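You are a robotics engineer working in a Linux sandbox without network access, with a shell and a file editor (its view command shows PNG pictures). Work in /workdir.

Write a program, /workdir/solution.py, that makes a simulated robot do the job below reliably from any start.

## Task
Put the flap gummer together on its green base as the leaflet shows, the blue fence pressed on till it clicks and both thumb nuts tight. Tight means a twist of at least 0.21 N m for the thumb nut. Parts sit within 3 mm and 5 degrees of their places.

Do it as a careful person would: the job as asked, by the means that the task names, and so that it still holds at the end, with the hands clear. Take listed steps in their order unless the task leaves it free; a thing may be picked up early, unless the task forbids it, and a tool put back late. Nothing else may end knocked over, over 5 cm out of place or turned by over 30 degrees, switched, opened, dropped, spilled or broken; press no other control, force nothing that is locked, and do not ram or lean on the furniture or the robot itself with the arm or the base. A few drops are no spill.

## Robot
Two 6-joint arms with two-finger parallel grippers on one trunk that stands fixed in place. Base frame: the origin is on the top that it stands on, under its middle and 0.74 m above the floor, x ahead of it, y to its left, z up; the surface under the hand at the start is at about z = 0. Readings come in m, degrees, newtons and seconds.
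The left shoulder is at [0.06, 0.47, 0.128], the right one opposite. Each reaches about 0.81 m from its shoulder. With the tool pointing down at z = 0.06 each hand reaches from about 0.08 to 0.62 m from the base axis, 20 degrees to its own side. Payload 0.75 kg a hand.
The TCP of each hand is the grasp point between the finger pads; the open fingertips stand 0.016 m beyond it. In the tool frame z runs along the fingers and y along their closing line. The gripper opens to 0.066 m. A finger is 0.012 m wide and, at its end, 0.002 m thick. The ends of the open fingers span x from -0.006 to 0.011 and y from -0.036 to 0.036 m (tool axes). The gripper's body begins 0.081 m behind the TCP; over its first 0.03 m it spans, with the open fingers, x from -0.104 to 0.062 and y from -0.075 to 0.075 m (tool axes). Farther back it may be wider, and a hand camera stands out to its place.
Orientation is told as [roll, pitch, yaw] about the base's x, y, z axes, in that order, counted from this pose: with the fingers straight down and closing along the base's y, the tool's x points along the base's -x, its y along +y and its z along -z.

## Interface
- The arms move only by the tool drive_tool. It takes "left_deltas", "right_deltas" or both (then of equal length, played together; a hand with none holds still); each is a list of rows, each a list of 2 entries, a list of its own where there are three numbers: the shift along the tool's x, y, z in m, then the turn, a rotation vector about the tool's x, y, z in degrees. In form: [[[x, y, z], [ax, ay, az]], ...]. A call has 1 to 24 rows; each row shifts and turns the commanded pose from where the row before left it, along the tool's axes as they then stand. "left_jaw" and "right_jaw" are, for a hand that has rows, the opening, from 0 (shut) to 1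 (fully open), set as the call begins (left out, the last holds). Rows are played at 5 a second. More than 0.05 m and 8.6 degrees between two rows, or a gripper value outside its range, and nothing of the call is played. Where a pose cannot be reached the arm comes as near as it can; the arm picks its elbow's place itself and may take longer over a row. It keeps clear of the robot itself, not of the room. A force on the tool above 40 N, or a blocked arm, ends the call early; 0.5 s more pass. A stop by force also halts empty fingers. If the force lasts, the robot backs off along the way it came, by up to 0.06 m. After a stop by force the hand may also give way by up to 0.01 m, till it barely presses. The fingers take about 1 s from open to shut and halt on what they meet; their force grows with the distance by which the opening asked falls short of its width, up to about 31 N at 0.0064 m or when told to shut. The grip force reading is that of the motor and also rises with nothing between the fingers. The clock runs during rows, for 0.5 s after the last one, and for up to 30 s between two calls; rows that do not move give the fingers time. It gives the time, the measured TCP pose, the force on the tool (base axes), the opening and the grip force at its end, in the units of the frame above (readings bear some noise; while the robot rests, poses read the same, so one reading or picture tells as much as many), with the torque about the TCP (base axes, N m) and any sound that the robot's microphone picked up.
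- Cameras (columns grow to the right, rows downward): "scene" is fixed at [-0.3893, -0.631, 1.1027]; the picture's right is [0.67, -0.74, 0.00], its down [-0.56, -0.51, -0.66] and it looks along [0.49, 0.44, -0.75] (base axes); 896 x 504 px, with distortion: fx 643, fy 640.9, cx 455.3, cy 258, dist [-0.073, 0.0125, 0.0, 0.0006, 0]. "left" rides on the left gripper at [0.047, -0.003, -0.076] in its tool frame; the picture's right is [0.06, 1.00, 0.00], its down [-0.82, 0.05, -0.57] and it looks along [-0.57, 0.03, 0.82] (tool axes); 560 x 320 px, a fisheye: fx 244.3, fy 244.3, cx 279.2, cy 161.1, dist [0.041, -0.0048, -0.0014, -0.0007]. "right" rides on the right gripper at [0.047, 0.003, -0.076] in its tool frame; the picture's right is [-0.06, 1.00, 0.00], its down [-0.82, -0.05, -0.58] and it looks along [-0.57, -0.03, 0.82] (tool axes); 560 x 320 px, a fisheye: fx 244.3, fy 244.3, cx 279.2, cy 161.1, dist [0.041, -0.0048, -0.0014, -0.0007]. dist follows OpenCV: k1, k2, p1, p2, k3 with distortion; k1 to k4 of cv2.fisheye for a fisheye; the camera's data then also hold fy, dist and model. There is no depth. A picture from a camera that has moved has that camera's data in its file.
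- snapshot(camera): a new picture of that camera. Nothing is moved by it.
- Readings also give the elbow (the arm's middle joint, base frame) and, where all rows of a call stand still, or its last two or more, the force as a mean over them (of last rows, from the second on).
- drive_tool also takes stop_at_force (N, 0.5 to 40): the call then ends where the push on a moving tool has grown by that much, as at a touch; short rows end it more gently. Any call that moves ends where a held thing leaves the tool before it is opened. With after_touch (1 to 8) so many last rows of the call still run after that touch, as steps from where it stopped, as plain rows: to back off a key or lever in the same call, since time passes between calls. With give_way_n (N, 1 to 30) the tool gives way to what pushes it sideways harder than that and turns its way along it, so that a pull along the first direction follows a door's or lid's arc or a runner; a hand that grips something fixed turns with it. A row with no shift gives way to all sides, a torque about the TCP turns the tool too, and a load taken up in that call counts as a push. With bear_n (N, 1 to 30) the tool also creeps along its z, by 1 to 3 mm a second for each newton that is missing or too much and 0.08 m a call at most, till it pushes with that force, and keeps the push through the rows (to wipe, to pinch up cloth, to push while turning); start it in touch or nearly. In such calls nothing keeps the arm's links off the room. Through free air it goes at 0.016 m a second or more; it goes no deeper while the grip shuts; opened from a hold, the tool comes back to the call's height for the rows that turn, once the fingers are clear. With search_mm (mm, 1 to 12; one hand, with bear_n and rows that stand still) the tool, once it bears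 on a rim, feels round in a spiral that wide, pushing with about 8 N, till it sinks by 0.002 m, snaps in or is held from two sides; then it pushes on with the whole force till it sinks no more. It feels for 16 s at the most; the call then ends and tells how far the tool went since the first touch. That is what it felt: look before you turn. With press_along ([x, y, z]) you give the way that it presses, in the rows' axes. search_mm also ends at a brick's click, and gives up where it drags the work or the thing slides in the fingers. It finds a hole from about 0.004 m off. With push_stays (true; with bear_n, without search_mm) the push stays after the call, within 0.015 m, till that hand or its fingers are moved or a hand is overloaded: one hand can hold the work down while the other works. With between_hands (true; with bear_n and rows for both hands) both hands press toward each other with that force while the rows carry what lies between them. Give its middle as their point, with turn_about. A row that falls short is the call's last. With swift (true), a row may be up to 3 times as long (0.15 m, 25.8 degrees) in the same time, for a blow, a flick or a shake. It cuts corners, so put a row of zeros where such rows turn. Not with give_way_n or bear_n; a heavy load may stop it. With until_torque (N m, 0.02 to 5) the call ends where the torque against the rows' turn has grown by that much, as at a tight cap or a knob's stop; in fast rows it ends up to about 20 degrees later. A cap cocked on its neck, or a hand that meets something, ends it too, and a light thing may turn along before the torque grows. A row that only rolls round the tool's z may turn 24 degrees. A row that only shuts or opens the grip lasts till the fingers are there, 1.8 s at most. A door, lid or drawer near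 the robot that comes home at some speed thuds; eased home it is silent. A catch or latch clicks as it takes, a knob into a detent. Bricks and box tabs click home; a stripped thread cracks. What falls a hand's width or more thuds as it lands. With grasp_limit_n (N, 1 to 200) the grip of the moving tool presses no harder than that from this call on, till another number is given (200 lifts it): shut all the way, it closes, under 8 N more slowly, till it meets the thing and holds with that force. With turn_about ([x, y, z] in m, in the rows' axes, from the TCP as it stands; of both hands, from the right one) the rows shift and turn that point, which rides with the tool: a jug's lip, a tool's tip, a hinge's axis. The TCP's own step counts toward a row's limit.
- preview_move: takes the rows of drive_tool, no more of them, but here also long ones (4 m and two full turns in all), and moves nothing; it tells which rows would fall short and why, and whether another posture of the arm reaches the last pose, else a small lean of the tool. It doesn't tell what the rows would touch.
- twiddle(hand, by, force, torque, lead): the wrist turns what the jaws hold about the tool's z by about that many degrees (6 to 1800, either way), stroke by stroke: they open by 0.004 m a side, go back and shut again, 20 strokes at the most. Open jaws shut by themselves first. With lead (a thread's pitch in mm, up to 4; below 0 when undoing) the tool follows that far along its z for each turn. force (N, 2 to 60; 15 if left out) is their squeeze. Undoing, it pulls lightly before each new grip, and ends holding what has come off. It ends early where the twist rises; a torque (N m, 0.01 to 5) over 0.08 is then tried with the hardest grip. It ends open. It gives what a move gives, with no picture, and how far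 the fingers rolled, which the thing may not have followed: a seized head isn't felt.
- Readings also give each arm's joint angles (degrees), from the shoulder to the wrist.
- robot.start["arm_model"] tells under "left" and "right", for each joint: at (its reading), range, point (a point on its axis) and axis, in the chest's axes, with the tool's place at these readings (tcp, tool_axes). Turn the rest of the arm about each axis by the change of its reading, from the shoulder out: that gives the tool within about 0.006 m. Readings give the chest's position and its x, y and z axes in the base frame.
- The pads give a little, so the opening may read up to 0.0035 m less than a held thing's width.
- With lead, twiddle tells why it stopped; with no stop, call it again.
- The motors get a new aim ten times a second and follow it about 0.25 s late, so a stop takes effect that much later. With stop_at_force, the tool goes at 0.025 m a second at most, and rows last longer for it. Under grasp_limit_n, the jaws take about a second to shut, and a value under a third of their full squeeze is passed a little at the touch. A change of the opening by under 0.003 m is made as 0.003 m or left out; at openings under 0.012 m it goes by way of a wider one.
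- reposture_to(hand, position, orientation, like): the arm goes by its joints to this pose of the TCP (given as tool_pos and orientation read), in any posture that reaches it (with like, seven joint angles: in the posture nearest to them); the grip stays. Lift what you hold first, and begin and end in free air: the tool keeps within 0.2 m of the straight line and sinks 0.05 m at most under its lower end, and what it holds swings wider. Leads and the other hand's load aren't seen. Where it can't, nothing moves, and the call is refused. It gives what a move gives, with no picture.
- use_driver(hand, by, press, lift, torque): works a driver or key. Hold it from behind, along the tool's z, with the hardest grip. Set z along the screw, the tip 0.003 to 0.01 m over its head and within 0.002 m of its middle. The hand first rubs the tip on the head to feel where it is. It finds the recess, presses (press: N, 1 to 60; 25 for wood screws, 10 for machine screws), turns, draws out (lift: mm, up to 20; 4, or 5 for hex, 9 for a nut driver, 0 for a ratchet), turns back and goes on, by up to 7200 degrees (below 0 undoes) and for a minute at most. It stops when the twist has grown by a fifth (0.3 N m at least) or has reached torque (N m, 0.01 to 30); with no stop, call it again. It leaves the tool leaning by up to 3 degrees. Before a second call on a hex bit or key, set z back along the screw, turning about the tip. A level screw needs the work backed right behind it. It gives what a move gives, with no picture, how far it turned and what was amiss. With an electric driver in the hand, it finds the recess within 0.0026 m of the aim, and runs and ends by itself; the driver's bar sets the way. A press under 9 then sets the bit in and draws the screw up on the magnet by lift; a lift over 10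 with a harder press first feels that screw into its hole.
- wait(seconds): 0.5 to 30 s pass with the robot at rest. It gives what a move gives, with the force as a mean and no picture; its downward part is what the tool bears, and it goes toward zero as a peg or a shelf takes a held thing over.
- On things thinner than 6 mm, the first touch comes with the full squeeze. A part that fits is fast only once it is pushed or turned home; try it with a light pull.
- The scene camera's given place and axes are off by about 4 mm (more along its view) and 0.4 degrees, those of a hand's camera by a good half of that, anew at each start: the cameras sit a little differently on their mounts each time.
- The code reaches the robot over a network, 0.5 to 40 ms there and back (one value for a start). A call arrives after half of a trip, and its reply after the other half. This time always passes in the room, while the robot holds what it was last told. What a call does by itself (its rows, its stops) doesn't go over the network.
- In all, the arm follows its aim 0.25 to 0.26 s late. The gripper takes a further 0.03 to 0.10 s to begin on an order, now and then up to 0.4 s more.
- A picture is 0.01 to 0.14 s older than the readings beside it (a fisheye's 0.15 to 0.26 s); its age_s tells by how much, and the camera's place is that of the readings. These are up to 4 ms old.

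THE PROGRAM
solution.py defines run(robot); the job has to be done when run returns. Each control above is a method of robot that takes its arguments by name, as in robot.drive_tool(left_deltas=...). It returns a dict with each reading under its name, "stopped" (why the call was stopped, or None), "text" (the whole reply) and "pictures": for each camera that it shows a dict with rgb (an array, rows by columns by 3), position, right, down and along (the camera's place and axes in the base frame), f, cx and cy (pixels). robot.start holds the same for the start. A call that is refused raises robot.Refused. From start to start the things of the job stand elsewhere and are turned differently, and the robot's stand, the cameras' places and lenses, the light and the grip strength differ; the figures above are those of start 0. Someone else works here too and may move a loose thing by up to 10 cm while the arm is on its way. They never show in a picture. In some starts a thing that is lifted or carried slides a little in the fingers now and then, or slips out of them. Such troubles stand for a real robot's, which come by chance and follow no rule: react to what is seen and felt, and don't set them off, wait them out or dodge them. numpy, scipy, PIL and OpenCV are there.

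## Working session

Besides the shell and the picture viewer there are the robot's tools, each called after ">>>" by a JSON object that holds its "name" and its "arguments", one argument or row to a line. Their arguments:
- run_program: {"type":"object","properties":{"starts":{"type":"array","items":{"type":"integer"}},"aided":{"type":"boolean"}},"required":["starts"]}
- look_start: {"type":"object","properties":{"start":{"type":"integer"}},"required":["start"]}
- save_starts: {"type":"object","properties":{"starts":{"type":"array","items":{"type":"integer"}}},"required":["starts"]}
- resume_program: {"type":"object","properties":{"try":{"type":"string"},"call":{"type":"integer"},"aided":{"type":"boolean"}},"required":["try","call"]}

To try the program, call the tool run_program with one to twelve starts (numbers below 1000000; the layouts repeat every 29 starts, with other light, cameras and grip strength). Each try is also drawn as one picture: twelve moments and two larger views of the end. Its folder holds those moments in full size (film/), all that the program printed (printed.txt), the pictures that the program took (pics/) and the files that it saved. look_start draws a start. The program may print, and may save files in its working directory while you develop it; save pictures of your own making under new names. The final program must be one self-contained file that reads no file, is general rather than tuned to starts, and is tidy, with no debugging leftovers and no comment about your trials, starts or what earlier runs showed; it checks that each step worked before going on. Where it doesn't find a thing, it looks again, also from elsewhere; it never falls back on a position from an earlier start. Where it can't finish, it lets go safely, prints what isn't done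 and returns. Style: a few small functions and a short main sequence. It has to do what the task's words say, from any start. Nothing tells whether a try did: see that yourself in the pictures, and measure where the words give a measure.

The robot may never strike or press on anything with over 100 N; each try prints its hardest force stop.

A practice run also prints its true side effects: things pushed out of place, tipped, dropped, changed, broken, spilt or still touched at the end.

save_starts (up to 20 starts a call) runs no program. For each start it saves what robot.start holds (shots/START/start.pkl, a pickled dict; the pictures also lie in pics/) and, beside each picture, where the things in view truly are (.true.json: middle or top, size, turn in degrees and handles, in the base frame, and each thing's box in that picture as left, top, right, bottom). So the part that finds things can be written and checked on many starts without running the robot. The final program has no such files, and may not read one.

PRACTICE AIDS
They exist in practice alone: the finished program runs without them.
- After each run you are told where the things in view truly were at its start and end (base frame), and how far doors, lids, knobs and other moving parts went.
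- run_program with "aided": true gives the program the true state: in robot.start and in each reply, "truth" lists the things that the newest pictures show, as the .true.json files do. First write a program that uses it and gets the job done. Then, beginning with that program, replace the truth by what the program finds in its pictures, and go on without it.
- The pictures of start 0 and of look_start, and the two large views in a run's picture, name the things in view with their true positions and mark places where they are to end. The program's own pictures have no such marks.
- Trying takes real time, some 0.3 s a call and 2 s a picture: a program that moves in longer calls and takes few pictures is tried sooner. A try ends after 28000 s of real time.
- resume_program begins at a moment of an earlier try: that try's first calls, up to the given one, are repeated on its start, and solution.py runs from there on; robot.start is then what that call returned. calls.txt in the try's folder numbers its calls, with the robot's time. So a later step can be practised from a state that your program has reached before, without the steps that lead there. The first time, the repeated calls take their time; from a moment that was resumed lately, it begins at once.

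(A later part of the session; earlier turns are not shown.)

```bash
cd /workdir && cat src/h_handling.py
```

```text
# ---------------------------------------------------------------- handling

def holds(arm):
    return arm.part is not None and -5 * MM < arm.width - arm.span < 3 * MM


def pinched(held, grip):
    """The pose in the hand nearest to held that the fingers allow: they centre a part and turn it square to them."""
    return step(vector(held @ grip) * [1, 0, 1, 0, 1, 0]) @ inv(grip)


def follow(bench, arm, part, planned, fitter):
    """Look at a lying part and bring its pose up to date. A poor fit will do if it only bears out the last one."""
    kind, view, around = part.kind, arm.look(), bench.bodies(part.middle, part)
    for slide in (3, 8):
        fit = fitter(view, kind, part.pose, around, slide, slide, 0.7 + 2 * kind.rolls)
        say('   follow %.2f %.2f %d' % (fit.share, fit.colour, fit.count), inv(part.pose) @ fit.pose)  # dev
        clear, coloured = fit.share > 0.55, fit.colour > 0.2
        if fit.count > 20 and fit.ends > 0.12 and ((clear or coloured and fit.share > 0.35) if alike(part.pose, fit.pose, 3, 4) else clear and coloured):
            part.pose = level(kind, fit.pose)
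            if alike(planned, part.pose, 16, 10):
                return
            raise Trouble(f'the {kind.name} has been moved')
    bench.forget(part)
    raise Trouble(f'the {kind.name} is not where it was')


def check_attitude(bench, view, part):
    """See from close by which way up a part lies."""
    fits = {kind: recognise(bench, view, kind, part.pose, part) for kind in part.kind.upright.attitudes}
    kind = max(fits, key=lambda kind: fits[kind].quality + 0.1 * (kind is part.kind))
    say('   attitudes', [round(float(fit.quality), 2) for fit in fits.values()])  # dev
    if kind is not part.kind:
        bench.parts[bench.parts.index(part)] = Part(kind, level(kind, fits[kind].pose))
        raise Trouble(f'the {kind.name} lies another way up')


def lift(bench, arm):
    """Raise the hand till it is free, with its part drawn out from behind any leaflet and off any post."""
    rise = LIFT
    if arm.part:
        dots = apply(arm.tool @ arm.held, arm.part.shape.dots)
        for leaflet in bench.room.leaflets:
            behind, along, _ = apply(inv(leaflet.pose), dots).T
            overlap = np.max((STAND.high[1] + 0.025 - abs(along)) * (behind > 5 * MM))
            if overlap > 0.015:
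                say('   from behind the leaflet', overlap)  # dev
                out = raised(arm.tool, 0.015)
                arm.glide(out, learn=False)
                arm.glide(pose(leaflet.pose[:3, 1] * np.sign(along.mean()) * overlap) @ out, learn=False)
        if clearance(dots[None], 0, [Thing(POSTS, bench.base)])[0] < 0:
            rise = max(POSTS.high[2] + 0.015 - dots[:, 2].min(), LIFT)
    arm.glide(raised(arm.tool, rise), pace=12 * MM, learn=False, hold=1)


def pick(bench, move):
    arm, part, kind = move.arm, move.part, move.part.kind
    planned, turn, arm.grip, arm.span = part.pose, kind.turns[move.turn], kind.grips[move.grip], kind.widths[move.grip]
    bench.travel(arm, arm.inverse(raised(part.pose @ turn @ arm.grip, LIFT)), jaw=opening(arm.span))
    if part.stray:
        check_attitude(bench, arm.look(), part)
    follow(bench, arm, part, planned, fit_either_way)
    way = arm.inverse(np.array([raised(part.pose @ turn @ arm.grip, height) for height in (0, LIFT)]))
    if arm.clearance(way, arm.width, bench.room.things).min() < -5 * MM:
        raise Trouble(f'there is no room to take the {kind.name} that way')
    for height in (24 * MM, 5 * MM):
        arm.glide(raised(part.pose @ turn @ arm.grip, height), pace=7 * MM, hold=1)
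        follow(bench, arm, part, planned, fit_part)
    grasp = part.pose @ turn @ arm.grip
    upright = inv(grasp) @ flat(*grasp[:3, 3])
    arm.trim(grasp @ upright, upright, 1.2 * MM)
    for _ in range(3):
        if abs(arm.tool[2, 3] - grasp[2, 3]) > 1.2 * MM:
            arm.dip(arm.tool[2, 3] - grasp[2, 3], learn=True)
    say('   grasp miss', inv(arm.tool) @ grasp)  # dev
    arm.play(hold=2, jaw=0)
    arm.part, arm.held = part, pinched(inv(arm.tool) @ part.pose @ turn, arm.grip)
    say('   width %.1f' % (arm.width / MM), arm.held @ arm.grip)  # dev
    if not holds(arm):
        raise arm.setback(f'the fingers missed the {kind.name}')
    lift(bench, arm)
    check_hold(bench, arm, arm.look(), 1.5)


def check_hold(bench, arm, view, doubt=0.6):
    """See how the part sits in the fingers; it may have slid."""
    if not holds(arm):
        raise Trouble(f'the {arm.part.kind.name} has slipped out')
    held = pinched(arm.held, arm.grip)
    body, around = [(arm.part.shape, arm.tool @ held)], bench.bodies(arm.tool[:3, 3])
    fit = fit_pose(view, body, seen_from(held, spread([doubt, 0.3, doubt], [0.3, doubt, 0.3])), around, coarse=False)
    say('   held %.2f %d' % (fit.share, fit.count), inv(arm.tool) @ fit.pose @ arm.grip)  # dev
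    if fit.share < 0.75:
        wide = fit_pose(view, body, seen_from(held, spread([4, 0.4, 4], [0.4, 6, 0.4])), around)
        if wide.share > max(fit.share + 0.2, 0.55) and wide.count > 1.3 * fit.count:
            say('   held WIDE %.2f %d' % (wide.share, wide.count), inv(arm.tool) @ wide.pose @ arm.grip)  # dev
            fit = wide
    arm.held = inv(arm.tool) @ fit.pose


def withdraw(arm, opening, rise):
    """Open the fingers and draw them straight up."""
    start = arm.tool
    arm.play(hold=2, jaw=opening)
    say('   opened', inv(start) @ arm.tool, arm.reply[arm.side + '_grasp_force'])  # dev
    arm.glide(raised(start, 0.02), pace=5 * MM, learn=False)
    arm.glide(raised(start, rise), pace=15 * MM, learn=False, hold=1)


def release(arm, rise):
    """Ease off, let go and draw back. Gives the part."""
    arm.steer([arm.q])
    part, arm.part = arm.part, None
    part.pose = level(part.kind, arm.tool @ arm.held)
    withdraw(arm, arm.span + (6 if part.kind.rolls else 9) * MM, rise)
    return part


def height(arm, goal):
    """How high the held part is over a goal."""
    return (arm.tool @ arm.held - goal)[2, 3]


def lower(arm, goal, force):
    """Take the held part straight down toward a goal, till it bears on something."""
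    aim = height(arm, goal)
    while arm.push < force and aim > -10 * MM:
        aim = max(aim - 12 * MM, min(aim - 2.5 * MM, -1 * MM))
        arm.glide(raised(goal @ inv(arm.held), aim), pace=4.5 * MM, learn=False)
        say('   lowered %.0f' % (aim / MM), inv(goal) @ arm.tool @ arm.held, brief(arm.reply, arm.side))  # dev


def put_down(bench, arm, goal):
    bench.travel(arm, arm.inverse(raised(goal @ inv(arm.held), LIFT)))
    check_hold(bench, arm, arm.look())
    arm.glide(raised(goal @ inv(arm.held), 10 * MM))
    lower(arm, raised(goal, 1.5 * MM), 5)
    part = release(arm, LIFT)
    if part.kind in TIPPED:
        bench.forget(part)


def rake(bench, move):
    """Set the fingertips down behind a part and push it along; it has to be looked for afterwards."""
    arm, part, shift = move.arm, move.part, move.goal @ inv(move.part.pose)
    bench.travel(arm, arm.inverse(raised(move.rake, LIFT)), jaw=0.7 * part.kind.face[1])
    arm.glide(raised(move.rake, 12 * MM), hold=1)
    arm.held = inv(move.rake) @ part.pose
    lower(arm, part.pose, 4)
    start = raised(arm.tool, 2 * MM)
    say('   rake from', inv(move.rake) @ arm.tool, brief(arm.reply, arm.side))  # dev
    part.pose = move.goal
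    bench.forget(part)
    arm.glide(start, learn=False)
    arm.glide(shift @ start, pace=5 * MM, learn=False)
    say('   raked', inv(shift @ start) @ arm.tool, brief(arm.reply, arm.side))  # dev
    arm.glide(pose(-8 * MM * unit(shift[:3, 3])) @ raised(arm.tool, 5 * MM), learn=False)
    lift(bench, arm)


def view_of_base(bench, arm, view, base, around):
    fit = fit_base(bench, view, base, seen_from(inv(arm.tool) @ base, spread(2, 0.25)), around)
    say('   base %.2f %d' % (fit.share, fit.count), inv(base) @ fit.pose)  # dev
    return fit


def sight(bench, arm, base):
    """See the held part and the base in one picture. Gives the base's pose as seen from there."""
    view = arm.look()
    check_hold(bench, arm, view)
    fit = view_of_base(bench, arm, view, base, [(arm.part.shape, arm.tool @ arm.held)])
    if fit.share < 0.45:
        raise arm.setback('the base does not show as it should')
    return fit.pose


def line_up(bench, arm, entry, base):
    """Bring the held part just over the pose entry on the base; gives the base's pose as seen from there."""
    above = 5 * MM
    for _ in range(5):
        base = sight(bench, arm, base)
        miss = vector(inv(base @ entry) @ arm.tool @ arm.held)
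        say('  over entry', step(miss))  # dev
        if 1.5 * MM < miss[2] < 9 * MM and norm(miss[:2]) < 4 * MM and norm(miss[3:5]) < 1.6 * DEG:
            break
        above += 3 * MM * (miss[2] < 1.5 * MM)
        arm.glide(raised(base @ entry @ inv(arm.held), max(above, 0.15 * miss[2])), pace=6 * MM, hold=1)
    arm.trim(base @ entry, arm.held, 0.9 * MM)
    return base


def slide_home(arm, goal):
    """Slide the held part down its guides, feeling for the way where it catches. Gives whether it got there."""
    felt = 0
    for catches in range(7):
        lower(arm, goal, 7)
        if norm((arm.tool @ arm.held - goal)[:2, 3]) > 7 * MM:
            break
        if height(arm, goal) < (1.3, 2.0, 3.0)[min(felt, 2)] * MM:
            return True
        felt += height(arm, goal) < 4 * MM
        if catches % 3 < 2:
            arm.bear(6, 4, search_mm=3 + catches % 3)
        else:
            aside = flat(yaw=2.4 * catches)[:3, 0] * 1.5 * MM
            arm.glide(pose(aside) @ raised(goal @ inv(arm.held), height(arm, goal) + 4 * MM), learn=False)
            arm.dip(7 * MM)
        say('  caught', catches, inv(goal) @ arm.tool @ arm.held, brief(arm.reply, arm.side))  # dev
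    return False


def click_home(arm, goal):
    """Push the fence down its pins till it clicks; where the board tips outward under it, push back. Gives whether it did."""
    arm.sounds.clear()
    back = 0
    for depth in np.arange(0, 19, 2.5) * MM:
        _, aside, above = (inv(goal) @ arm.tool @ arm.held)[:3, 3]
        if arm.heard('snap') or arm.push > (19 if above < 3.5 * MM else 6) or abs(aside) > 4 * MM:
            break
        back = np.clip(back + aside + 0.3 * MM, 0.7 * MM, 3 * MM)
        arm.glide(goal @ flat(0, -back, -depth) @ inv(arm.held), pace=0.03, learn=False, hold=1)
        say('   pushed %.0f' % (depth / MM), inv(goal) @ arm.tool @ arm.held, brief(arm.reply, arm.side))  # dev
    arm.steer([arm.q], hold=1)
    return arm.heard('snap')


def engage(bench, arm, seat, place):
    """Set the held part on its guides and slide it down them. Gives the base's pose as last seen."""
    base, entry = bench.base, raised(place, seat.entry)
    for _ in range(3):
        base = line_up(bench, arm, entry, base)
        arm.dip(height(arm, base @ entry) + min(6 * MM, seat.entry - seat.stop))
        say('  dipped', inv(base @ entry) @ arm.tool @ arm.held, brief(arm.reply, arm.side))  # dev
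        if (click_home if seat.kind is FENCE else slide_home)(arm, base @ seat.aim @ place):
            return base
        arm.glide(raised(base @ entry @ inv(arm.held), 20 * MM), pace=5 * MM, learn=False, hold=1)
    raise arm.setback(f'the {seat.kind.name} does not go onto its guides')


def centre(bench, arm, seat, base):
    """Shift a seated roller along its bearings till its collars are out of the way of what goes on top."""
    arm.steer([arm.q], hold=1)
    base = sight(bench, arm, base)
    say('  centre from', inv(base @ seat.pose) @ arm.tool @ arm.held)  # dev
    arm.trim(base @ seat.pose, arm.held, 0.5 * MM)
    say('  centred', inv(base @ seat.pose) @ arm.tool @ arm.held)  # dev


def inspect(bench, arm, part, seat):
    """Look at a part that was let go on its seat, and bring its pose up to date. Gives whether it sits right."""
    view, place = arm.look(), raised(seat.pose, seat.stop * (seat.kind is NUT))
    base = view_of_base(bench, arm, view, bench.base, [(part.shape, bench.base @ place)])
    fit = fit_part(view, part.kind, base.pose @ place, bench.built(base.pose), 2, 2, 2)
    miss = vector(inv(base.pose @ place) @ fit.pose)
    say('  check base %.2f part %.2f %.2f %d' % (base.share, fit.share, fit.colour, fit.count), step(miss))  # dev
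    if fit.share > 0.5:
        part.pose = bench.base @ inv(base.pose) @ fit.pose
    if base.share > 0.7:
        arm.note(view, base)
        bench.base = calibrate(bench.arms, bench.base)
    down = miss[2] < (1.2 if part.kind is PAN else 3) * MM and abs(miss[4]) < 3.5 * DEG
    return fit.share * fit.colour ** 0.5 > 0.3 and norm(miss[:2]) < 2.4 * MM and down


def insert(bench, move):
    arm, seat = move.arm, move.seat
    bench.travel(arm, arm.inverse(raised(move.goal @ inv(arm.held), seat.hover)))
    base = engage(bench, arm, seat, inv(bench.base) @ move.goal)
    if seat.kind.rolls:
        centre(bench, arm, seat, base)
    release(arm, seat.hover)
    for _ in range(3):
        if inspect(bench, arm, move.part, seat):
            move.part.seat = seat
            return
        arm.glide(raised(arm.tool, 0.02), hold=1, jaw=0.066)
    raise Trouble(f'the {seat.kind.name} does not sit right')


def fill(bench, seat):
    """Carry the next part on the way to filling a seat. Gives whether it is filled."""
    for kind, near in [*bench.lost.items(), (seat.kind, bench.base[:3, 3])]:
        if missing(bench, kind) and (kind in bench.lost or not bench.loose(kind)):
            search(bench, kind, near)
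            bench.lost.pop(kind, None)
    move = next_move(bench, seat)
    if move.part is None:
        bench.forget(bench.loose(seat.kind)[0])
        raise Trouble(f'no hand can take the {seat.kind.name}')
    say(f'MOVE {move.part.kind.name}{"*" * (move.part.kind in TIPPED)} {move.arm.side} score {move.score:.1f} {"seat" if move.seat else "relay" if move.rake is None else "rake"} grip', (move.part.kind.grips[move.grip] if move.rake is None else inv(move.part.pose) @ move.rake) @ DOWN, 'from', move.part.pose, 'to', move.goal)  # dev
    if move.rake is not None:
        rake(bench, move)
    elif move.seat:
        pick(bench, move)
        insert(bench, move)
    else:
        pick(bench, move)
        put_down(bench, move.arm, move.goal)
    return bench.filled(seat)


# ---------------------------------------------------------------- thumb nuts

STROKE = 140 * DEG
ROUND_NUT = NUT.widths[0] + 12 * MM


def take_nut(bench, arm, seat, rise, heights=(0,)):
    """Bring the open fingers round a nut on its stud, by way of some heights, and shut them. Gives how high it stands."""
    for above in heights:
        view = arm.look()
        base = view_of_base(bench, arm, view, bench.base, []).pose
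        fit = fit_pose(view, [(NUT.shape, base @ raised(seat.pose, rise))], spread([0.6, 0.6, 3], 0.3), bench.built(base, seat))
        rise = (inv(base @ seat.pose) @ fit.pose)[2, 3]
        aim = raised(flat(*fit.pose[:3, 3], heading(arm.tool @ DOWN)), above + 0.5 * MM) @ NUT.grips[0]
        say('   nut %.2f' % fit.share, inv(base @ seat.pose) @ fit.pose, 'aim', inv(arm.tool) @ aim)  # dev
        if fit.share < 0.4:
            raise Trouble('the thumb nut does not show on its stud')
        if norm(aim[:3, 3] - arm.tool[:3, 3]) > 1.6 * MM:
            arm.glide(aim, pace=6 * MM, hold=1)
    arm.play(hold=1, jaw=0)
    if abs(arm.width - NUT.widths[0]) > 5 * MM:
        raise Trouble('the fingers missed the thumb nut')
    return rise


def pull_up(arm, idle):
    """Turn the nut on in small steps while it takes more twist, which counts beyond the wrist's friction idle.

    Gives whether it resists, and whether it is tight. Fingers that slip on it creep round it, and can do no more.
    """
    start, twists, most = arm.tool[:2, 3], [0], 0
    for steps in range(12):
        arm.roll(arm.command[5] + 4 * DEG, 5)
        twists.append(arm.twist - idle)
        most, slipping = max(most, np.mean(twists[-2:])), norm(arm.tool[:2, 3] - start) > 3 * MM
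        if most > 0.33 or slipping or (steps > 3 and most < 0.1):
            break
    say('  twists', np.round(twists[1:], 2), 'idle %.2f' % idle, 'w', arm.width, 'slip' * bool(slipping), arm.reply[arm.side + '_grasp_force'])  # dev
    return most > 0.1, most > (0.25 if slipping else 0.33)


def run_down(bench, arm, seat, rise):
    """Spin a nut down its thread, stroke by stroke, till it bears."""
    for _ in range(12):
        snug = arm.roll(STROKE, 13, until_torque=0.12)
        say('  stroke', (arm.read[5] / DEG).round(), arm.twist, arm.width, bool(snug))  # dev
        if snug or arm.width < NUT.widths[0] - 3 * MM:
            break
        arm.play(hold=1, jaw=ROUND_NUT)
        arm.roll(-STROKE, 23)
        rise = take_nut(bench, arm, seat, rise)


def tighten(bench, seat):
    """Take hold of a nut on its stud and pull it up, or first run it down. Gives whether it is tight."""
    tools = bench.base @ seat.pose @ NUT.turns @ NUT.grips[0]
    arm = max(bench.arms, key=lambda arm: ease(arm, tools, LIFT, ROUND_NUT, bench.room.things).max())
    bench.travel(arm, np.r_[arm.inverse(raised(tools[0], 0.05))[:5], -STROKE - 20 * DEG], jaw=ROUND_NUT)
    say(f'MOVE tighten nut {arm.side} score 0 turn')  # dev
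    idle = []
    for angle in np.linspace(-STROKE - 15 * DEG, -STROKE, 4):
        arm.roll(angle, 6)
        idle.append(arm.twist)
    rise = take_nut(bench, arm, seat, seat.stop / 2, (0.018, 0, 0))
    snug, tight = pull_up(arm, np.mean(idle))
    if not snug:
        run_down(bench, arm, seat, rise)
    withdraw(arm, ROUND_NUT, LIFT)
    if tight and rise > 3.5 * MM:
        raise Trouble('the thumb nut is stuck short of the tie bar')
    return tight


# ---------------------------------------------------------------- the job

def recover(bench):
    """After some trouble: raise the hands, and lay down what is still held."""
    for arm in bench.arms:
        if arm.part and not holds(arm):
            arm.part.pose = arm.tool @ arm.held
            bench.forget(arm.part)
            arm.part = None
        if not arm.part:
            arm.play(hold=2, jaw=max(arm.width + 8 * MM, 0.03))
        if arm.tool[2, 3] < 0.19:
            try:
                lift(bench, arm)
            except Trouble:
                arm.steer(np.linspace(arm.q, arm.haven, 9)[1:])
        if arm.part:
            things = bench.obstacles()
            spots, scores = free_spots(bench, arm.part.kind, things, True)
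            scores = scores + ease(arm, spots @ inv(arm.held), LIFT, opening(arm.span), things)
            put_down(bench, arm, spots[scores.argmax()])


def insist(bench, work, seat):
    """Repeat some work on a seat till it is done, recovering from each trouble."""
    checkpoint(bench, seat, work)  # dev
    troubles, calm = 0, True
    for _ in range(14):
        try:
            if not calm:
                recover(bench)
            calm = True
            if work(bench, seat):
                return
        except Trouble as trouble:
            print(trouble)
            troubles, calm = troubles + 1, False
            if troubles == 6:
                break
    raise Trouble(f'giving up on the {seat.kind.name}')


def stand_back(bench):
    """Leave the hands empty and clear of the work."""
    for _ in range(3):
        try:
            recover(bench)
            for arm in bench.arms:
                bench.park(arm)
            return
        except Trouble as trouble:
            print(trouble)


def run(robot):
    bench = Bench(robot)
    steps = [*((fill, seat) for seat in LEAFLET), *((tighten, seat) for seat in LEAFLET if seat.kind is NUT)]
    try:
        find_base(bench)
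        survey(bench)
        say('base', bench.base)  # dev
        for arm in bench.arms: say('offsets', (arm.offsets / DEG).round(1))  # dev
        for part in bench.parts: say(part.kind.name, part.pose)  # dev
        while steps:
            insist(bench, *steps[0])
            steps.pop(0)
    except Trouble as trouble:
        print(f'{trouble}; not done:', ', '.join(f'{work.__name__} {seat.kind.name}' for work, seat in steps))
    stand_back(bench)
```

```bash
cd /workdir && cat src/a_geometry.py src/b_parts.py
```

```text
from contextlib import suppress
from functools import cached_property, lru_cache

import cv2
import numpy as np
from scipy.optimize import least_squares
from scipy.sparse.csgraph import dijkstra
from scipy.spatial.transform import Rotation

MM = 1e-3
DEG = np.pi / 180
UP = np.array([0.0, 0.0, 1.0])
DOWN = np.diag([-1.0, 1.0, -1.0, 1.0])
inv = np.linalg.inv
norm = np.linalg.norm


class Trouble(Exception):
    """Something did not go as it should."""


# ---------------------------------------------------------------- poses

def pose(shift=(0, 0, 0), turn=(0, 0, 0)):
    """A 4 x 4 pose from a shift and a rotation vector."""
    T = np.eye(4)
    T[:3, :3] = cv2.Rodrigues(np.array(turn, float))[0]
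    T[:3, 3] = shift
    return T


def flat(x=0.0, y=0.0, z=0.0, yaw=0.0):
    return pose((x, y, z), (0, 0, yaw))


def tilted(roll=0.0, lean=0.0):
    return pose(turn=(roll * DEG, lean * DEG, 0))


def raised(T, height):
    return flat(z=height) @ T


def step(d):
    return pose(d[:3], d[3:])


def vector(T):
    """Shift and rotation vector of a pose, as six numbers."""
    return np.concatenate([T[..., :3, 3], Rotation.from_matrix(T[..., :3, :3]).as_rotvec()], -1)


def apply(T, points):
    return points @ T[:3, :3].T + T[:3, 3]


def unit(v):
    return v / np.maximum(norm(v, axis=-1, keepdims=True), 1e-12)


def heading(T):
    return np.arctan2(T[1, 0], T[0, 0])


def alike(A, B, shift, turn):
    """Whether two poses agree, as seen from above, to so many mm and degrees."""
    return norm(A[:2, 3] - B[:2, 3]) < shift * MM and np.cos(heading(A) - heading(B)) > np.cos(turn * DEG)


# ---------------------------------------------------------------- shapes

def box(x0, x1, y0, y1, z0, z1, colour):
    ring = np.array([[x0, y0], [x1, y0], [x1, y1], [x0, y1]], float)
    return np.c_[ring, [z0] * 4], np.c_[ring, [z1] * 4], colour


def slab(length, width, z0, z1, colour):
    return box(-length / 2, length / 2, -width / 2, width / 2, z0, z1, colour)


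def rod(x, y, z0, z1, r, colour, r1=None):
    """An upright cylinder or cone."""
    a = np.linspace(0, 2 * np.pi, 24 if r > 6 else 16, endpoint=False)
    ring = np.c_[np.cos(a), np.sin(a)] * (1 + 3.3 / len(a) ** 2)
    return np.c_[ring * r + [x, y], a * 0 + z0], np.c_[ring * (r1 or r) + [x, y], a * 0 + z1], colour


def drum(x0, x1, r, colour):
    """A cylinder that lies along x."""
    low, high, _ = rod(0, 0, x0, x1, r, colour)
    return low[:, [2, 0, 1]], high[:, [2, 0, 1]], colour


def holes(x, z, r):
    """Two holes through a part of height z, at x and -x."""
    return [rod(at, 0, -0.05, z + 0.05, r, 'hole') for at in {x, -x}]


class Shape:
    """Convex solids, each given in mm by two rings of corners and a colour. Unless faceted, only its outline shows."""

    def __init__(self, *solids, faceted=True):
        self.solids, self.faceted = solids, faceted
        normals, offsets, ends, sides, self.first, owner = [], [], [], [], [], []
        for index, (low, high, _) in enumerate(solids):
            low, high = np.array(low) * MM, np.array(high) * MM
            n, k = len(low), len(owner)
            i = np.arange(n)
            j = np.roll(i, -1)
            caps = [np.cross(r - r[0], r[j] - r[0]).sum(0) for r in (low, high)]
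            facing = unit(np.vstack([np.cross(high[j] - low, high - low[j]), caps]))
            middles = np.vstack([(low + high + low[j] + high[j]) / 4, low.mean(0), high.mean(0)])
            facing *= np.sign(((middles - middles[-2:].mean(0)) * facing).sum(1))[:, None]
            normals.append(facing)
            offsets.append((middles * facing).sum(1))
            ends.append(np.stack([np.vstack([low, high, low]), np.vstack([low[j], high[j], high])], 1))
            sides.append(k + np.c_[np.r_[i, i, i], np.r_[i * 0 + n, i * 0 + n + 1, np.roll(i, 1)]])
            self.first.append(k)
            owner += [index] * (n + 2)
        self.normals, self.offsets = np.vstack(normals), np.concatenate(offsets)
        self.ends, self.sides, self.owner = np.vstack(ends), np.vstack(sides), np.array(owner)
        self.colours = [solid[2] for solid in solids]
        self.bores = np.array(self.colours) == 'hole'
        self.crease = self.normals[self.sides].prod(1).sum(1) < 0.8
        self.low, self.high = self.ends.min((0, 1)), self.ends.max((0, 1))
        corners = [np.vstack(solid[:2]) * MM for solid in solids if solid[2] != 'hole']
        self.boxes = np.array([[c.min(0), c.max(0)] for c in corners])

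    def cast(self, eye, rays, pierced):
        """Distance along each ray to the shape (inf for a miss), and the face that it meets. Pierced, its holes are open."""
        depth, face = np.full(len(rays), np.inf), np.zeros(len(rays), int)
        rays = np.where(abs(rays) < 1e-9, 1e-9, rays)
        bounds = (np.array([self.low, self.high]) - eye)[:, None] / rays
        near = np.flatnonzero(bounds.min(0).max(1) < bounds.max(0).min(1))
        slope = (rays[near] @ self.normals.T).astype(np.float32) + np.float32(1e-12)
        t = (self.offsets - self.normals @ eye).astype(np.float32) / slope
        entering = np.where(slope < 0, t, -np.inf)
        enter = np.maximum.reduceat(entering, self.first, axis=1)
        leave = np.minimum.reduceat(np.where(slope > 0, t, np.inf), self.first, axis=1)
        enter[(enter > leave) | (enter < 0)] = np.inf
        first = enter.argmin(1)[:, None]
        out = np.take_along_axis(leave, first, 1)
        wall = np.where((enter < out) & (leave > out), out, np.inf).min(1)
        depth[near] = np.where(self.bores[first[:, 0]] & pierced, wall, enter.min(1))
        face[near] = np.where(self.owner == first, entering, -np.inf).argmax(1)
        return depth, face

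    def outline(self, eye):
        """Numbers of the edges that can show from this eye: creases and silhouettes."""
        front = (self.normals @ eye > self.offsets)[self.sides]
        bore = self.bores[self.owner[self.sides[:, 0]]]
        return np.flatnonzero((self.crease & (front.any(1) | bore)) | ((front[:, 0] != front[:, 1]) & ~bore))

    def resting(self, R):
        """The pose in which the shape, turned by R, lies on the table about the origin, and the shape as it lies so."""
        corners = apply(R, self.ends[:, 0])
        T = pose((corners.min(0) + corners.max(0) * [1, 1, 0]) / [-2, -2, -1]) @ R
        solids = [(*(apply(T, np.array(ring) * MM) / MM for ring in rings), colour) for *rings, colour in self.solids]
        return T, Shape(*solids, faceted=self.faceted)

    def slanted(self, R):
        """The pose of the shape when it is tipped by R about an edge of its foot."""
        foot = np.where(R[2, :3] < 0, self.high, self.low) * [1, 1, 0]
        return pose(foot) @ R @ pose(-foot)

    @cached_property
    def dots(self):
        """Points that fill the shape's boxes."""
        grids = [np.meshgrid(*(np.linspace(a, b, int((b - a) / 0.02) + 2) for a, b in zip(*ends))) for ends in self.boxes]
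        return np.vstack([np.stack(grid, -1).reshape(-1, 3) for grid in grids])


class Thing:
    """A shape at a place, to be given a berth of pad."""

    def __init__(self, shape, T, pad=0.0):
        self.shape, self.pose, self.pad = shape, T, pad


def clearance(balls, radii, things, most=0.04):
    """The least gap between each set of balls and some things."""
    points, radii = balls.reshape(-1, 3).astype(np.float32), np.broadcast_to(radii, balls.shape[:-1]).ravel()
    gap = np.full(len(points), most)
    for thing in things:
        shape, local = thing.shape, apply(inv(thing.pose).astype(np.float32), points)
        x, y, z = np.maximum(np.float32(shape.low) - local, local - np.float32(shape.high)).T
        near = np.flatnonzero(np.maximum(np.maximum(x, y), z) < radii + thing.pad + gap)
        out = np.maximum(shape.boxes[:, 0] - local[near, None], local[near, None] - shape.boxes[:, 1])
        distance = (norm(np.maximum(out, 0), axis=-1) + np.minimum(out.max(-1), 0)).min(1)
        gap[near] = np.minimum(gap[near], distance - radii[near] - thing.pad)
    return gap.reshape(balls.shape[:-1]).min(-1)


# ---------------------------------------------------------------- the kit

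# Red, green and blue against the table; how far an edge can be relied on; how much hue and brightness vary.
COLOURS = {
    'table': (1.0, 1.0, 1.0, 1.0, 0.02, 0.5), 'hole': (0.22, 0.21, 0.21, 0.9, 0.1, 1.0),
    'green': (0.34, 0.46, 0.48, 1.0, 0.045, 0.6), 'white': (1.12, 1.15, 1.24, 0.8, 0.022, 0.35),
    'black': (0.32, 0.34, 0.39, 1.0, 0.05, 0.7), 'blue': (0.4, 0.58, 1.0, 1.0, 0.12, 0.9),
    'brass': (0.95, 0.77, 0.33, 1.0, 0.11, 0.9), 'red': (0.88, 0.37, 0.36, 1.0, 0.08, 0.7),
    'brown': (0.75, 0.55, 0.41, 1.0, 0.04, 0.5), 'grey': (0.7, 0.76, 0.89, 0.9, 0.028, 0.45),
    'alloy': (1.13, 1.19, 1.35, 0.5, 0.028, 0.45), 'steel': (0.9, 0.93, 1.0, 0.2, 0.1, 1.0),
    'wood': (1.0, 0.82, 0.68, 0.9, 0.04, 0.5), 'finger': (0.24, 0.24, 0.27, 0.99, 0.1, 1.0),
}
SHADED_TABLE = (0.82, 0.82, 0.82, 1.0)
BOTH = (1, -1)
LEANS = (0, *(s * lean for lean in (6, 13, 20, 27, 34, 41, 48, 54) for s in BOTH))


def finger_shape(width):
    solids = []
    for s in BOTH:
        y = s * (width / 2 / MM + np.array([0, 0.8, 4.2, 26.9, 6.1, 24.2]))
        solids.append(([(8.3, y[0], 16), (8.3, y[1], 16), (-1.6, y[1], 16), (-1.6, y[0], 16)],
                       [(20.7, y[2], -45), (20.7, y[3], -45), (-19, y[3], -45), (-19, y[2], -45)], 'finger'))
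        low, high, _ = drum(y[4], y[5], 9.75, 'finger')
        solids.append((*(ring[:, [1, 0, 2]] + [18.2, 0, -51.2] for ring in (low, high)), 'finger'))
        solids.append(box(-21, 22, y[2] + s, y[5], -80, -45, 'finger'))
    return Shape(*solids, faceted=False)


def pin(x, y, z0, z1):
    return rod(x, y, z0, z1 - 2, 4, 'steel'), rod(x, y, z1 - 2, z1, 4, 'steel', 2.5)


def base_shape():
    solids = [slab(174.7, 198.4, 0, 12, 'green')]
    for s in BOTH:
        solids += [box(-12, 12, s * 98, s * 122, 0, 8, 'green'), box(-11.5, 11.5, s * 51.3, s * 54.3, 12, 16.5, 'green'),
                   *pin(19, s * 72, 12, 129), *pin(-19, s * 72, 12, 100)]
        for t in BOTH:
            solids += [rod(t * 60, s * 40, 12, 52, 7.8, 'green'), *pin(t * 60, s * 40, 52, 61),
                       box(t * 27.5, t * 30.5, s * 22, s * 40, 12, 16.5, 'green')]
    return Shape(*solids)


def pan_shape():
    corners = [(s * x, t * y) for s, t in ((1, 1), (-1, 1), (-1, -1), (1, -1))
               for x, y in ((50, 21.5), (48.7, 24.7), (45.5, 26))[::s * t]]
    return Shape((np.c_[corners, [0] * 12], np.c_[corners, [22] * 12], 'brass'), faceted=False)


def block_shape():
    cheeks = [box(s * 4.3, s * 28, -9, 9, 27.5, 36.5, 'white') for s in BOTH]
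    for _, top, _ in cheeks:
        top[[0, 3], 0] *= 1.55
    return Shape(slab(56, 18, 0, 27.5, 'white'), *cheeks, *holes(19, 36.5, 4.6))


def roller_shape(colour, radius, *more):
    axles = [drum(s * a, s * b, r, 'steel') for s in BOTH for a, b, r in ((40, 83, 4), (58.4, 61.6, 6.6))]
    return Shape(drum(-40, 40, radius, colour), *axles, *more, faceted=False)


def grip_pose(x, depth, across, roll, lean, yaw, off_axis=3):
    """The tool's pose on a part, with the fingertips reaching down to a height; in mm and degrees."""
    height = depth + 6 * np.cos(lean * DEG) + 5 * abs(np.sin(lean * DEG)) + 31 * abs(np.sin(roll * DEG))
    return (flat(x * MM, 0, height * MM, across * DEG) @ tilted(roll) @ tilted(lean=lean) @ flat(yaw=yaw * DEG)
            @ DOWN @ pose((-off_axis * MM, 0, -10 * MM)))


class Kind:
    """A kind of part, in mm. Its frame has x along it and lies in its underside; a roller's lies on its axis.

    face: length, width and height of what shows from above. holes: their distance from the middle.
    depth: how low the fingertips go. along: where they may, the best place first.
    ends: place, depth and width of grips along its length. symmetry: in how many turns it looks the same.
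    mark: the core of what tells one end from the other. steep: how far the hand best leans as it grips.
    """

    def __init__(self, name, count, shape, face, depth=0, along=(0,), ends=(), holes=None, symmetry=2, mark=None, steep=0):
        self.name, self.count, self.shape, self.holes, self.symmetry, self.mark = name, count, shape, holes, symmetry, mark
        self.face, self.colour, self.rise = np.array(face) * MM, shape.colours[0], max(-shape.boxes[0, 0, 2], 0)
        self.rolls, self.upright, self.attitudes = self.rise > MM, self, [self]
        width = 2 * (self.rise if self.rolls else shape.high[1]) / MM
        rolls = (0, -13, 13, -26, 26, -39, 39) if self.rolls else (0,)
        self.turns = np.array([tilted(roll) @ flat(yaw=2 * np.pi * k / symmetry) for roll in rolls for k in range(symmetry)])
        self.turn_merit = -(np.repeat(rolls, symmetry) / 20) ** 2
        places = [(x, low, 0, 0, width) for x, low in np.broadcast(along, depth)]
        places += [(x, low - 1.5, 0, roll, width) for x, low, *_ in places for roll in (-7.5, -4, 4, 7.5) if face[0] > 120]
        places += [(x, low, 90, 0, span) for x, low, span in ends]
        places += [(s * 72, -6, 0, 0, 8) for s in BOTH if self.rolls and not mark]
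        x, depth, across, roll, width, lean, yaw = np.array([(*at, lean, yaw) for at in places for lean in LEANS for yaw in (0, 180)]).T
        self.grips = np.array([grip_pose(*row, 3 if symmetry < 3 else 1) for row in zip(x, depth, across, roll, lean, yaw)])
        self.widths = width * MM
        self.merit = -np.where(across, 2 + abs(x) / 5, 0 if steep else (abs(x - along[0]) / 15) ** 1.5)
        self.merit -= ((abs(lean) - steep) / 13) ** 2 + abs(roll) + 10 * (self.rolls & (abs(x) > 40))
        self.seating = np.flatnonzero((across == 0) & (roll == 0) & (abs(x) < 35) & (abs(lean) <= (30 if symmetry < 3 else 0)))


class Tipped(Kind):
    """A kind as it may lie after a fall, turned by a roll and a lean; let go at one of the slants, it falls right or nearer to it."""

    def __init__(self, kind, turn, slants, *grips, **more):
        T, shape = kind.shape.resting(tilted(*turn))
        holes = kind.holes if T[2, 2] < -0.5 else None
        super().__init__(kind.name, kind.count, shape, abs(T[:3, :3]).round() @ kind.face / MM, *grips, holes=holes, **more)
        self.upright, self.rightings = kind, np.array([kind.shape.slanted(tilted(*slant)) @ inv(T) for slant in slants])
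        kind.attitudes.append(self)


WIDE = (0, -15, 15, -30, 30, -45, 45, -58, 58)
BASE = Kind('base', 1, base_shape(), (175, 198, 12))
POSTS = Shape(*(box(-24, 24, s * 66, s * 78, 0, 129, 'steel') for s in BOTH))
REST = Kind('roller rest', 1, Shape(slab(164, 120, 0, 6, 'wood'), *(box(s * 67, s * 77, -60, 60, 6, 34, 'wood') for s in BOTH)),
            (164, 120, 6))
PAN = Kind('paste pan', 1, pan_shape(), (100, 52, 14), 13, (0, -12, 12, -24, 24, -36, 36), [(49, 7, 2), (-49, 7, 2)])
BLOCK = Kind('bearing block', 4, block_shape(), (56, 18, 36.5), 25, (16, 11), [(0, 17, 56)], 19)
GUMMER = Kind('gumming roller', 1, roller_shape('brass', 18, drum(87, 100, 21, 'black')), (80, 36, 22), -3.5,
              (5, -8, 18, -20, 30), symmetry=1, mark=Shape(drum(92, 95, 13, 'black')))
RUBBER = Kind('rubber roller', 1, roller_shape('red', 18), (80, 36, 22), -7, WIDE[:5])
FEED = Kind('feed board', 1, Shape(slab(140, 48, 0, 10, 'brown'), *holes(40, 10, 4.5), *(rod(58, s * 13, 10, 20, 3, 'steel') for s in BOTH)),
            (140, 48, 10), 2, WIDE, holes=40, symmetry=1, mark=Shape(*(rod(58, s * 13, 13, 17, 1, 'steel') for s in BOTH)))
DELIVERY = Kind('delivery board', 1, Shape(slab(140, 48, 0, 10, 'grey'), *holes(40, 10, 4.5)), (140, 48, 10), 2, WIDE, holes=40)
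FENCE = Kind('paper fence', 1, Shape(slab(44, 14, 0, 16, 'blue'), *holes(13, 16, 3.4)), (44, 14, 16), 4, (0,), [(0, 4, 44)], 13)
CAP = Kind('bearing cap', 2, Shape(slab(56, 18, 0, 16, 'black'), *holes(19, 16, 4.6)), (56, 18, 16), 3.5, (14, 7), [(0, 3.5, 56)], 19)
BAR = Kind('tie bar', 1, Shape(slab(176, 24, 0, 10, 'alloy'), *holes(72, 10, 4.5)), (176, 24, 10), 2, WIDE, holes=72)
NUT = Kind('thumb nut', 2, Shape(rod(0, 0, 3.6, 15, 15.15, 'brass'), rod(0, 0, 0, 3.6, 8, 'brass'), *holes(0, 15, 4.15), faceted=False),
           (27, 27, 15), 3.5, holes=0, symmetry=12)
KINDS = (GUMMER, RUBBER, PAN, FEED, DELIVERY, BAR, BLOCK, CAP, FENCE, NUT, REST)
TIPPED = (
    Tipped(FEED, (0, 175.5), [(0, s * slant) for s in BOTH for slant in (50, 65)], (10, 2), (-52, 52), symmetry=1, steep=50),
    Tipped(BAR, (90, 0), [(50, 0)], 15, WIDE[:5]),
    Tipped(BLOCK, (90, 0), [(0, 0), (10, 0)], 3, ends=[(0, 3, 56)], symmetry=1, steep=45),
    Tipped(BLOCK, (0, 90), [(0, 0), (0, 15)], 25, symmetry=1, steep=45),
    Tipped(CAP, (90, 0), [(0, 0), (20, 0)], 3, ends=[(0, 3, 56)], steep=40),
    Tipped(FENCE, (90, 0), [(0, 0), (15, 0)], 2, ends=[(0, 2, 44)], steep=40),
)


class Seat:
    """A part's place on the base, in mm and degrees.

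    entry: how far above it the part first meets its guides. stop: where it stops by itself.
    aside: how far it is drawn along y as it goes down, to pass a roller's collar.
    shun: the arm that gives way outward as it pushes there, and so would tip the board.
    """

    def __init__(self, kind, x, y, z, yaw, entry, stop=0, aside=0, shun=None):
        self.kind, self.pose, self.entry, self.stop = kind, flat(x * MM, y * MM, z * MM, yaw * DEG), entry * MM, stop * MM
        self.aim, self.shun = flat(0, aside * MM, self.stop), shun
        self.hover = max(self.entry + 0.025, (0.145 if kind.rolls else 0.09) - z * MM)


LEAFLET = (
    Seat(PAN, 0, 0, 12, 90, 5),
    *(Seat(BLOCK, 0, s * 72, 12, 0, 117) for s in BOTH),
    Seat(GUMMER, 0, 0, 43.5, -90, 12),
    Seat(FEED, -60, 0, 52, 90, 9),
    Seat(DELIVERY, 60, 0, 52, 90, 9),
    Seat(FENCE, -60, 58, 62, 0, 10, 3, shun='right'),
    *(Seat(BLOCK, 0, s * 72, 48.5, 0, 80.5, aside=s * 3) for s in BOTH),
    Seat(RUBBER, 0, 0, 80, 90, 12),
    *(Seat(CAP, 0, s * 72, 85, 0, 44, aside=s * 2) for s in BOTH),
    Seat(BAR, 19, 0, 101, 90, 28),
    *(Seat(NUT, 19, s * 72, 111, 0, 18, 7) for s in BOTH),
)
```

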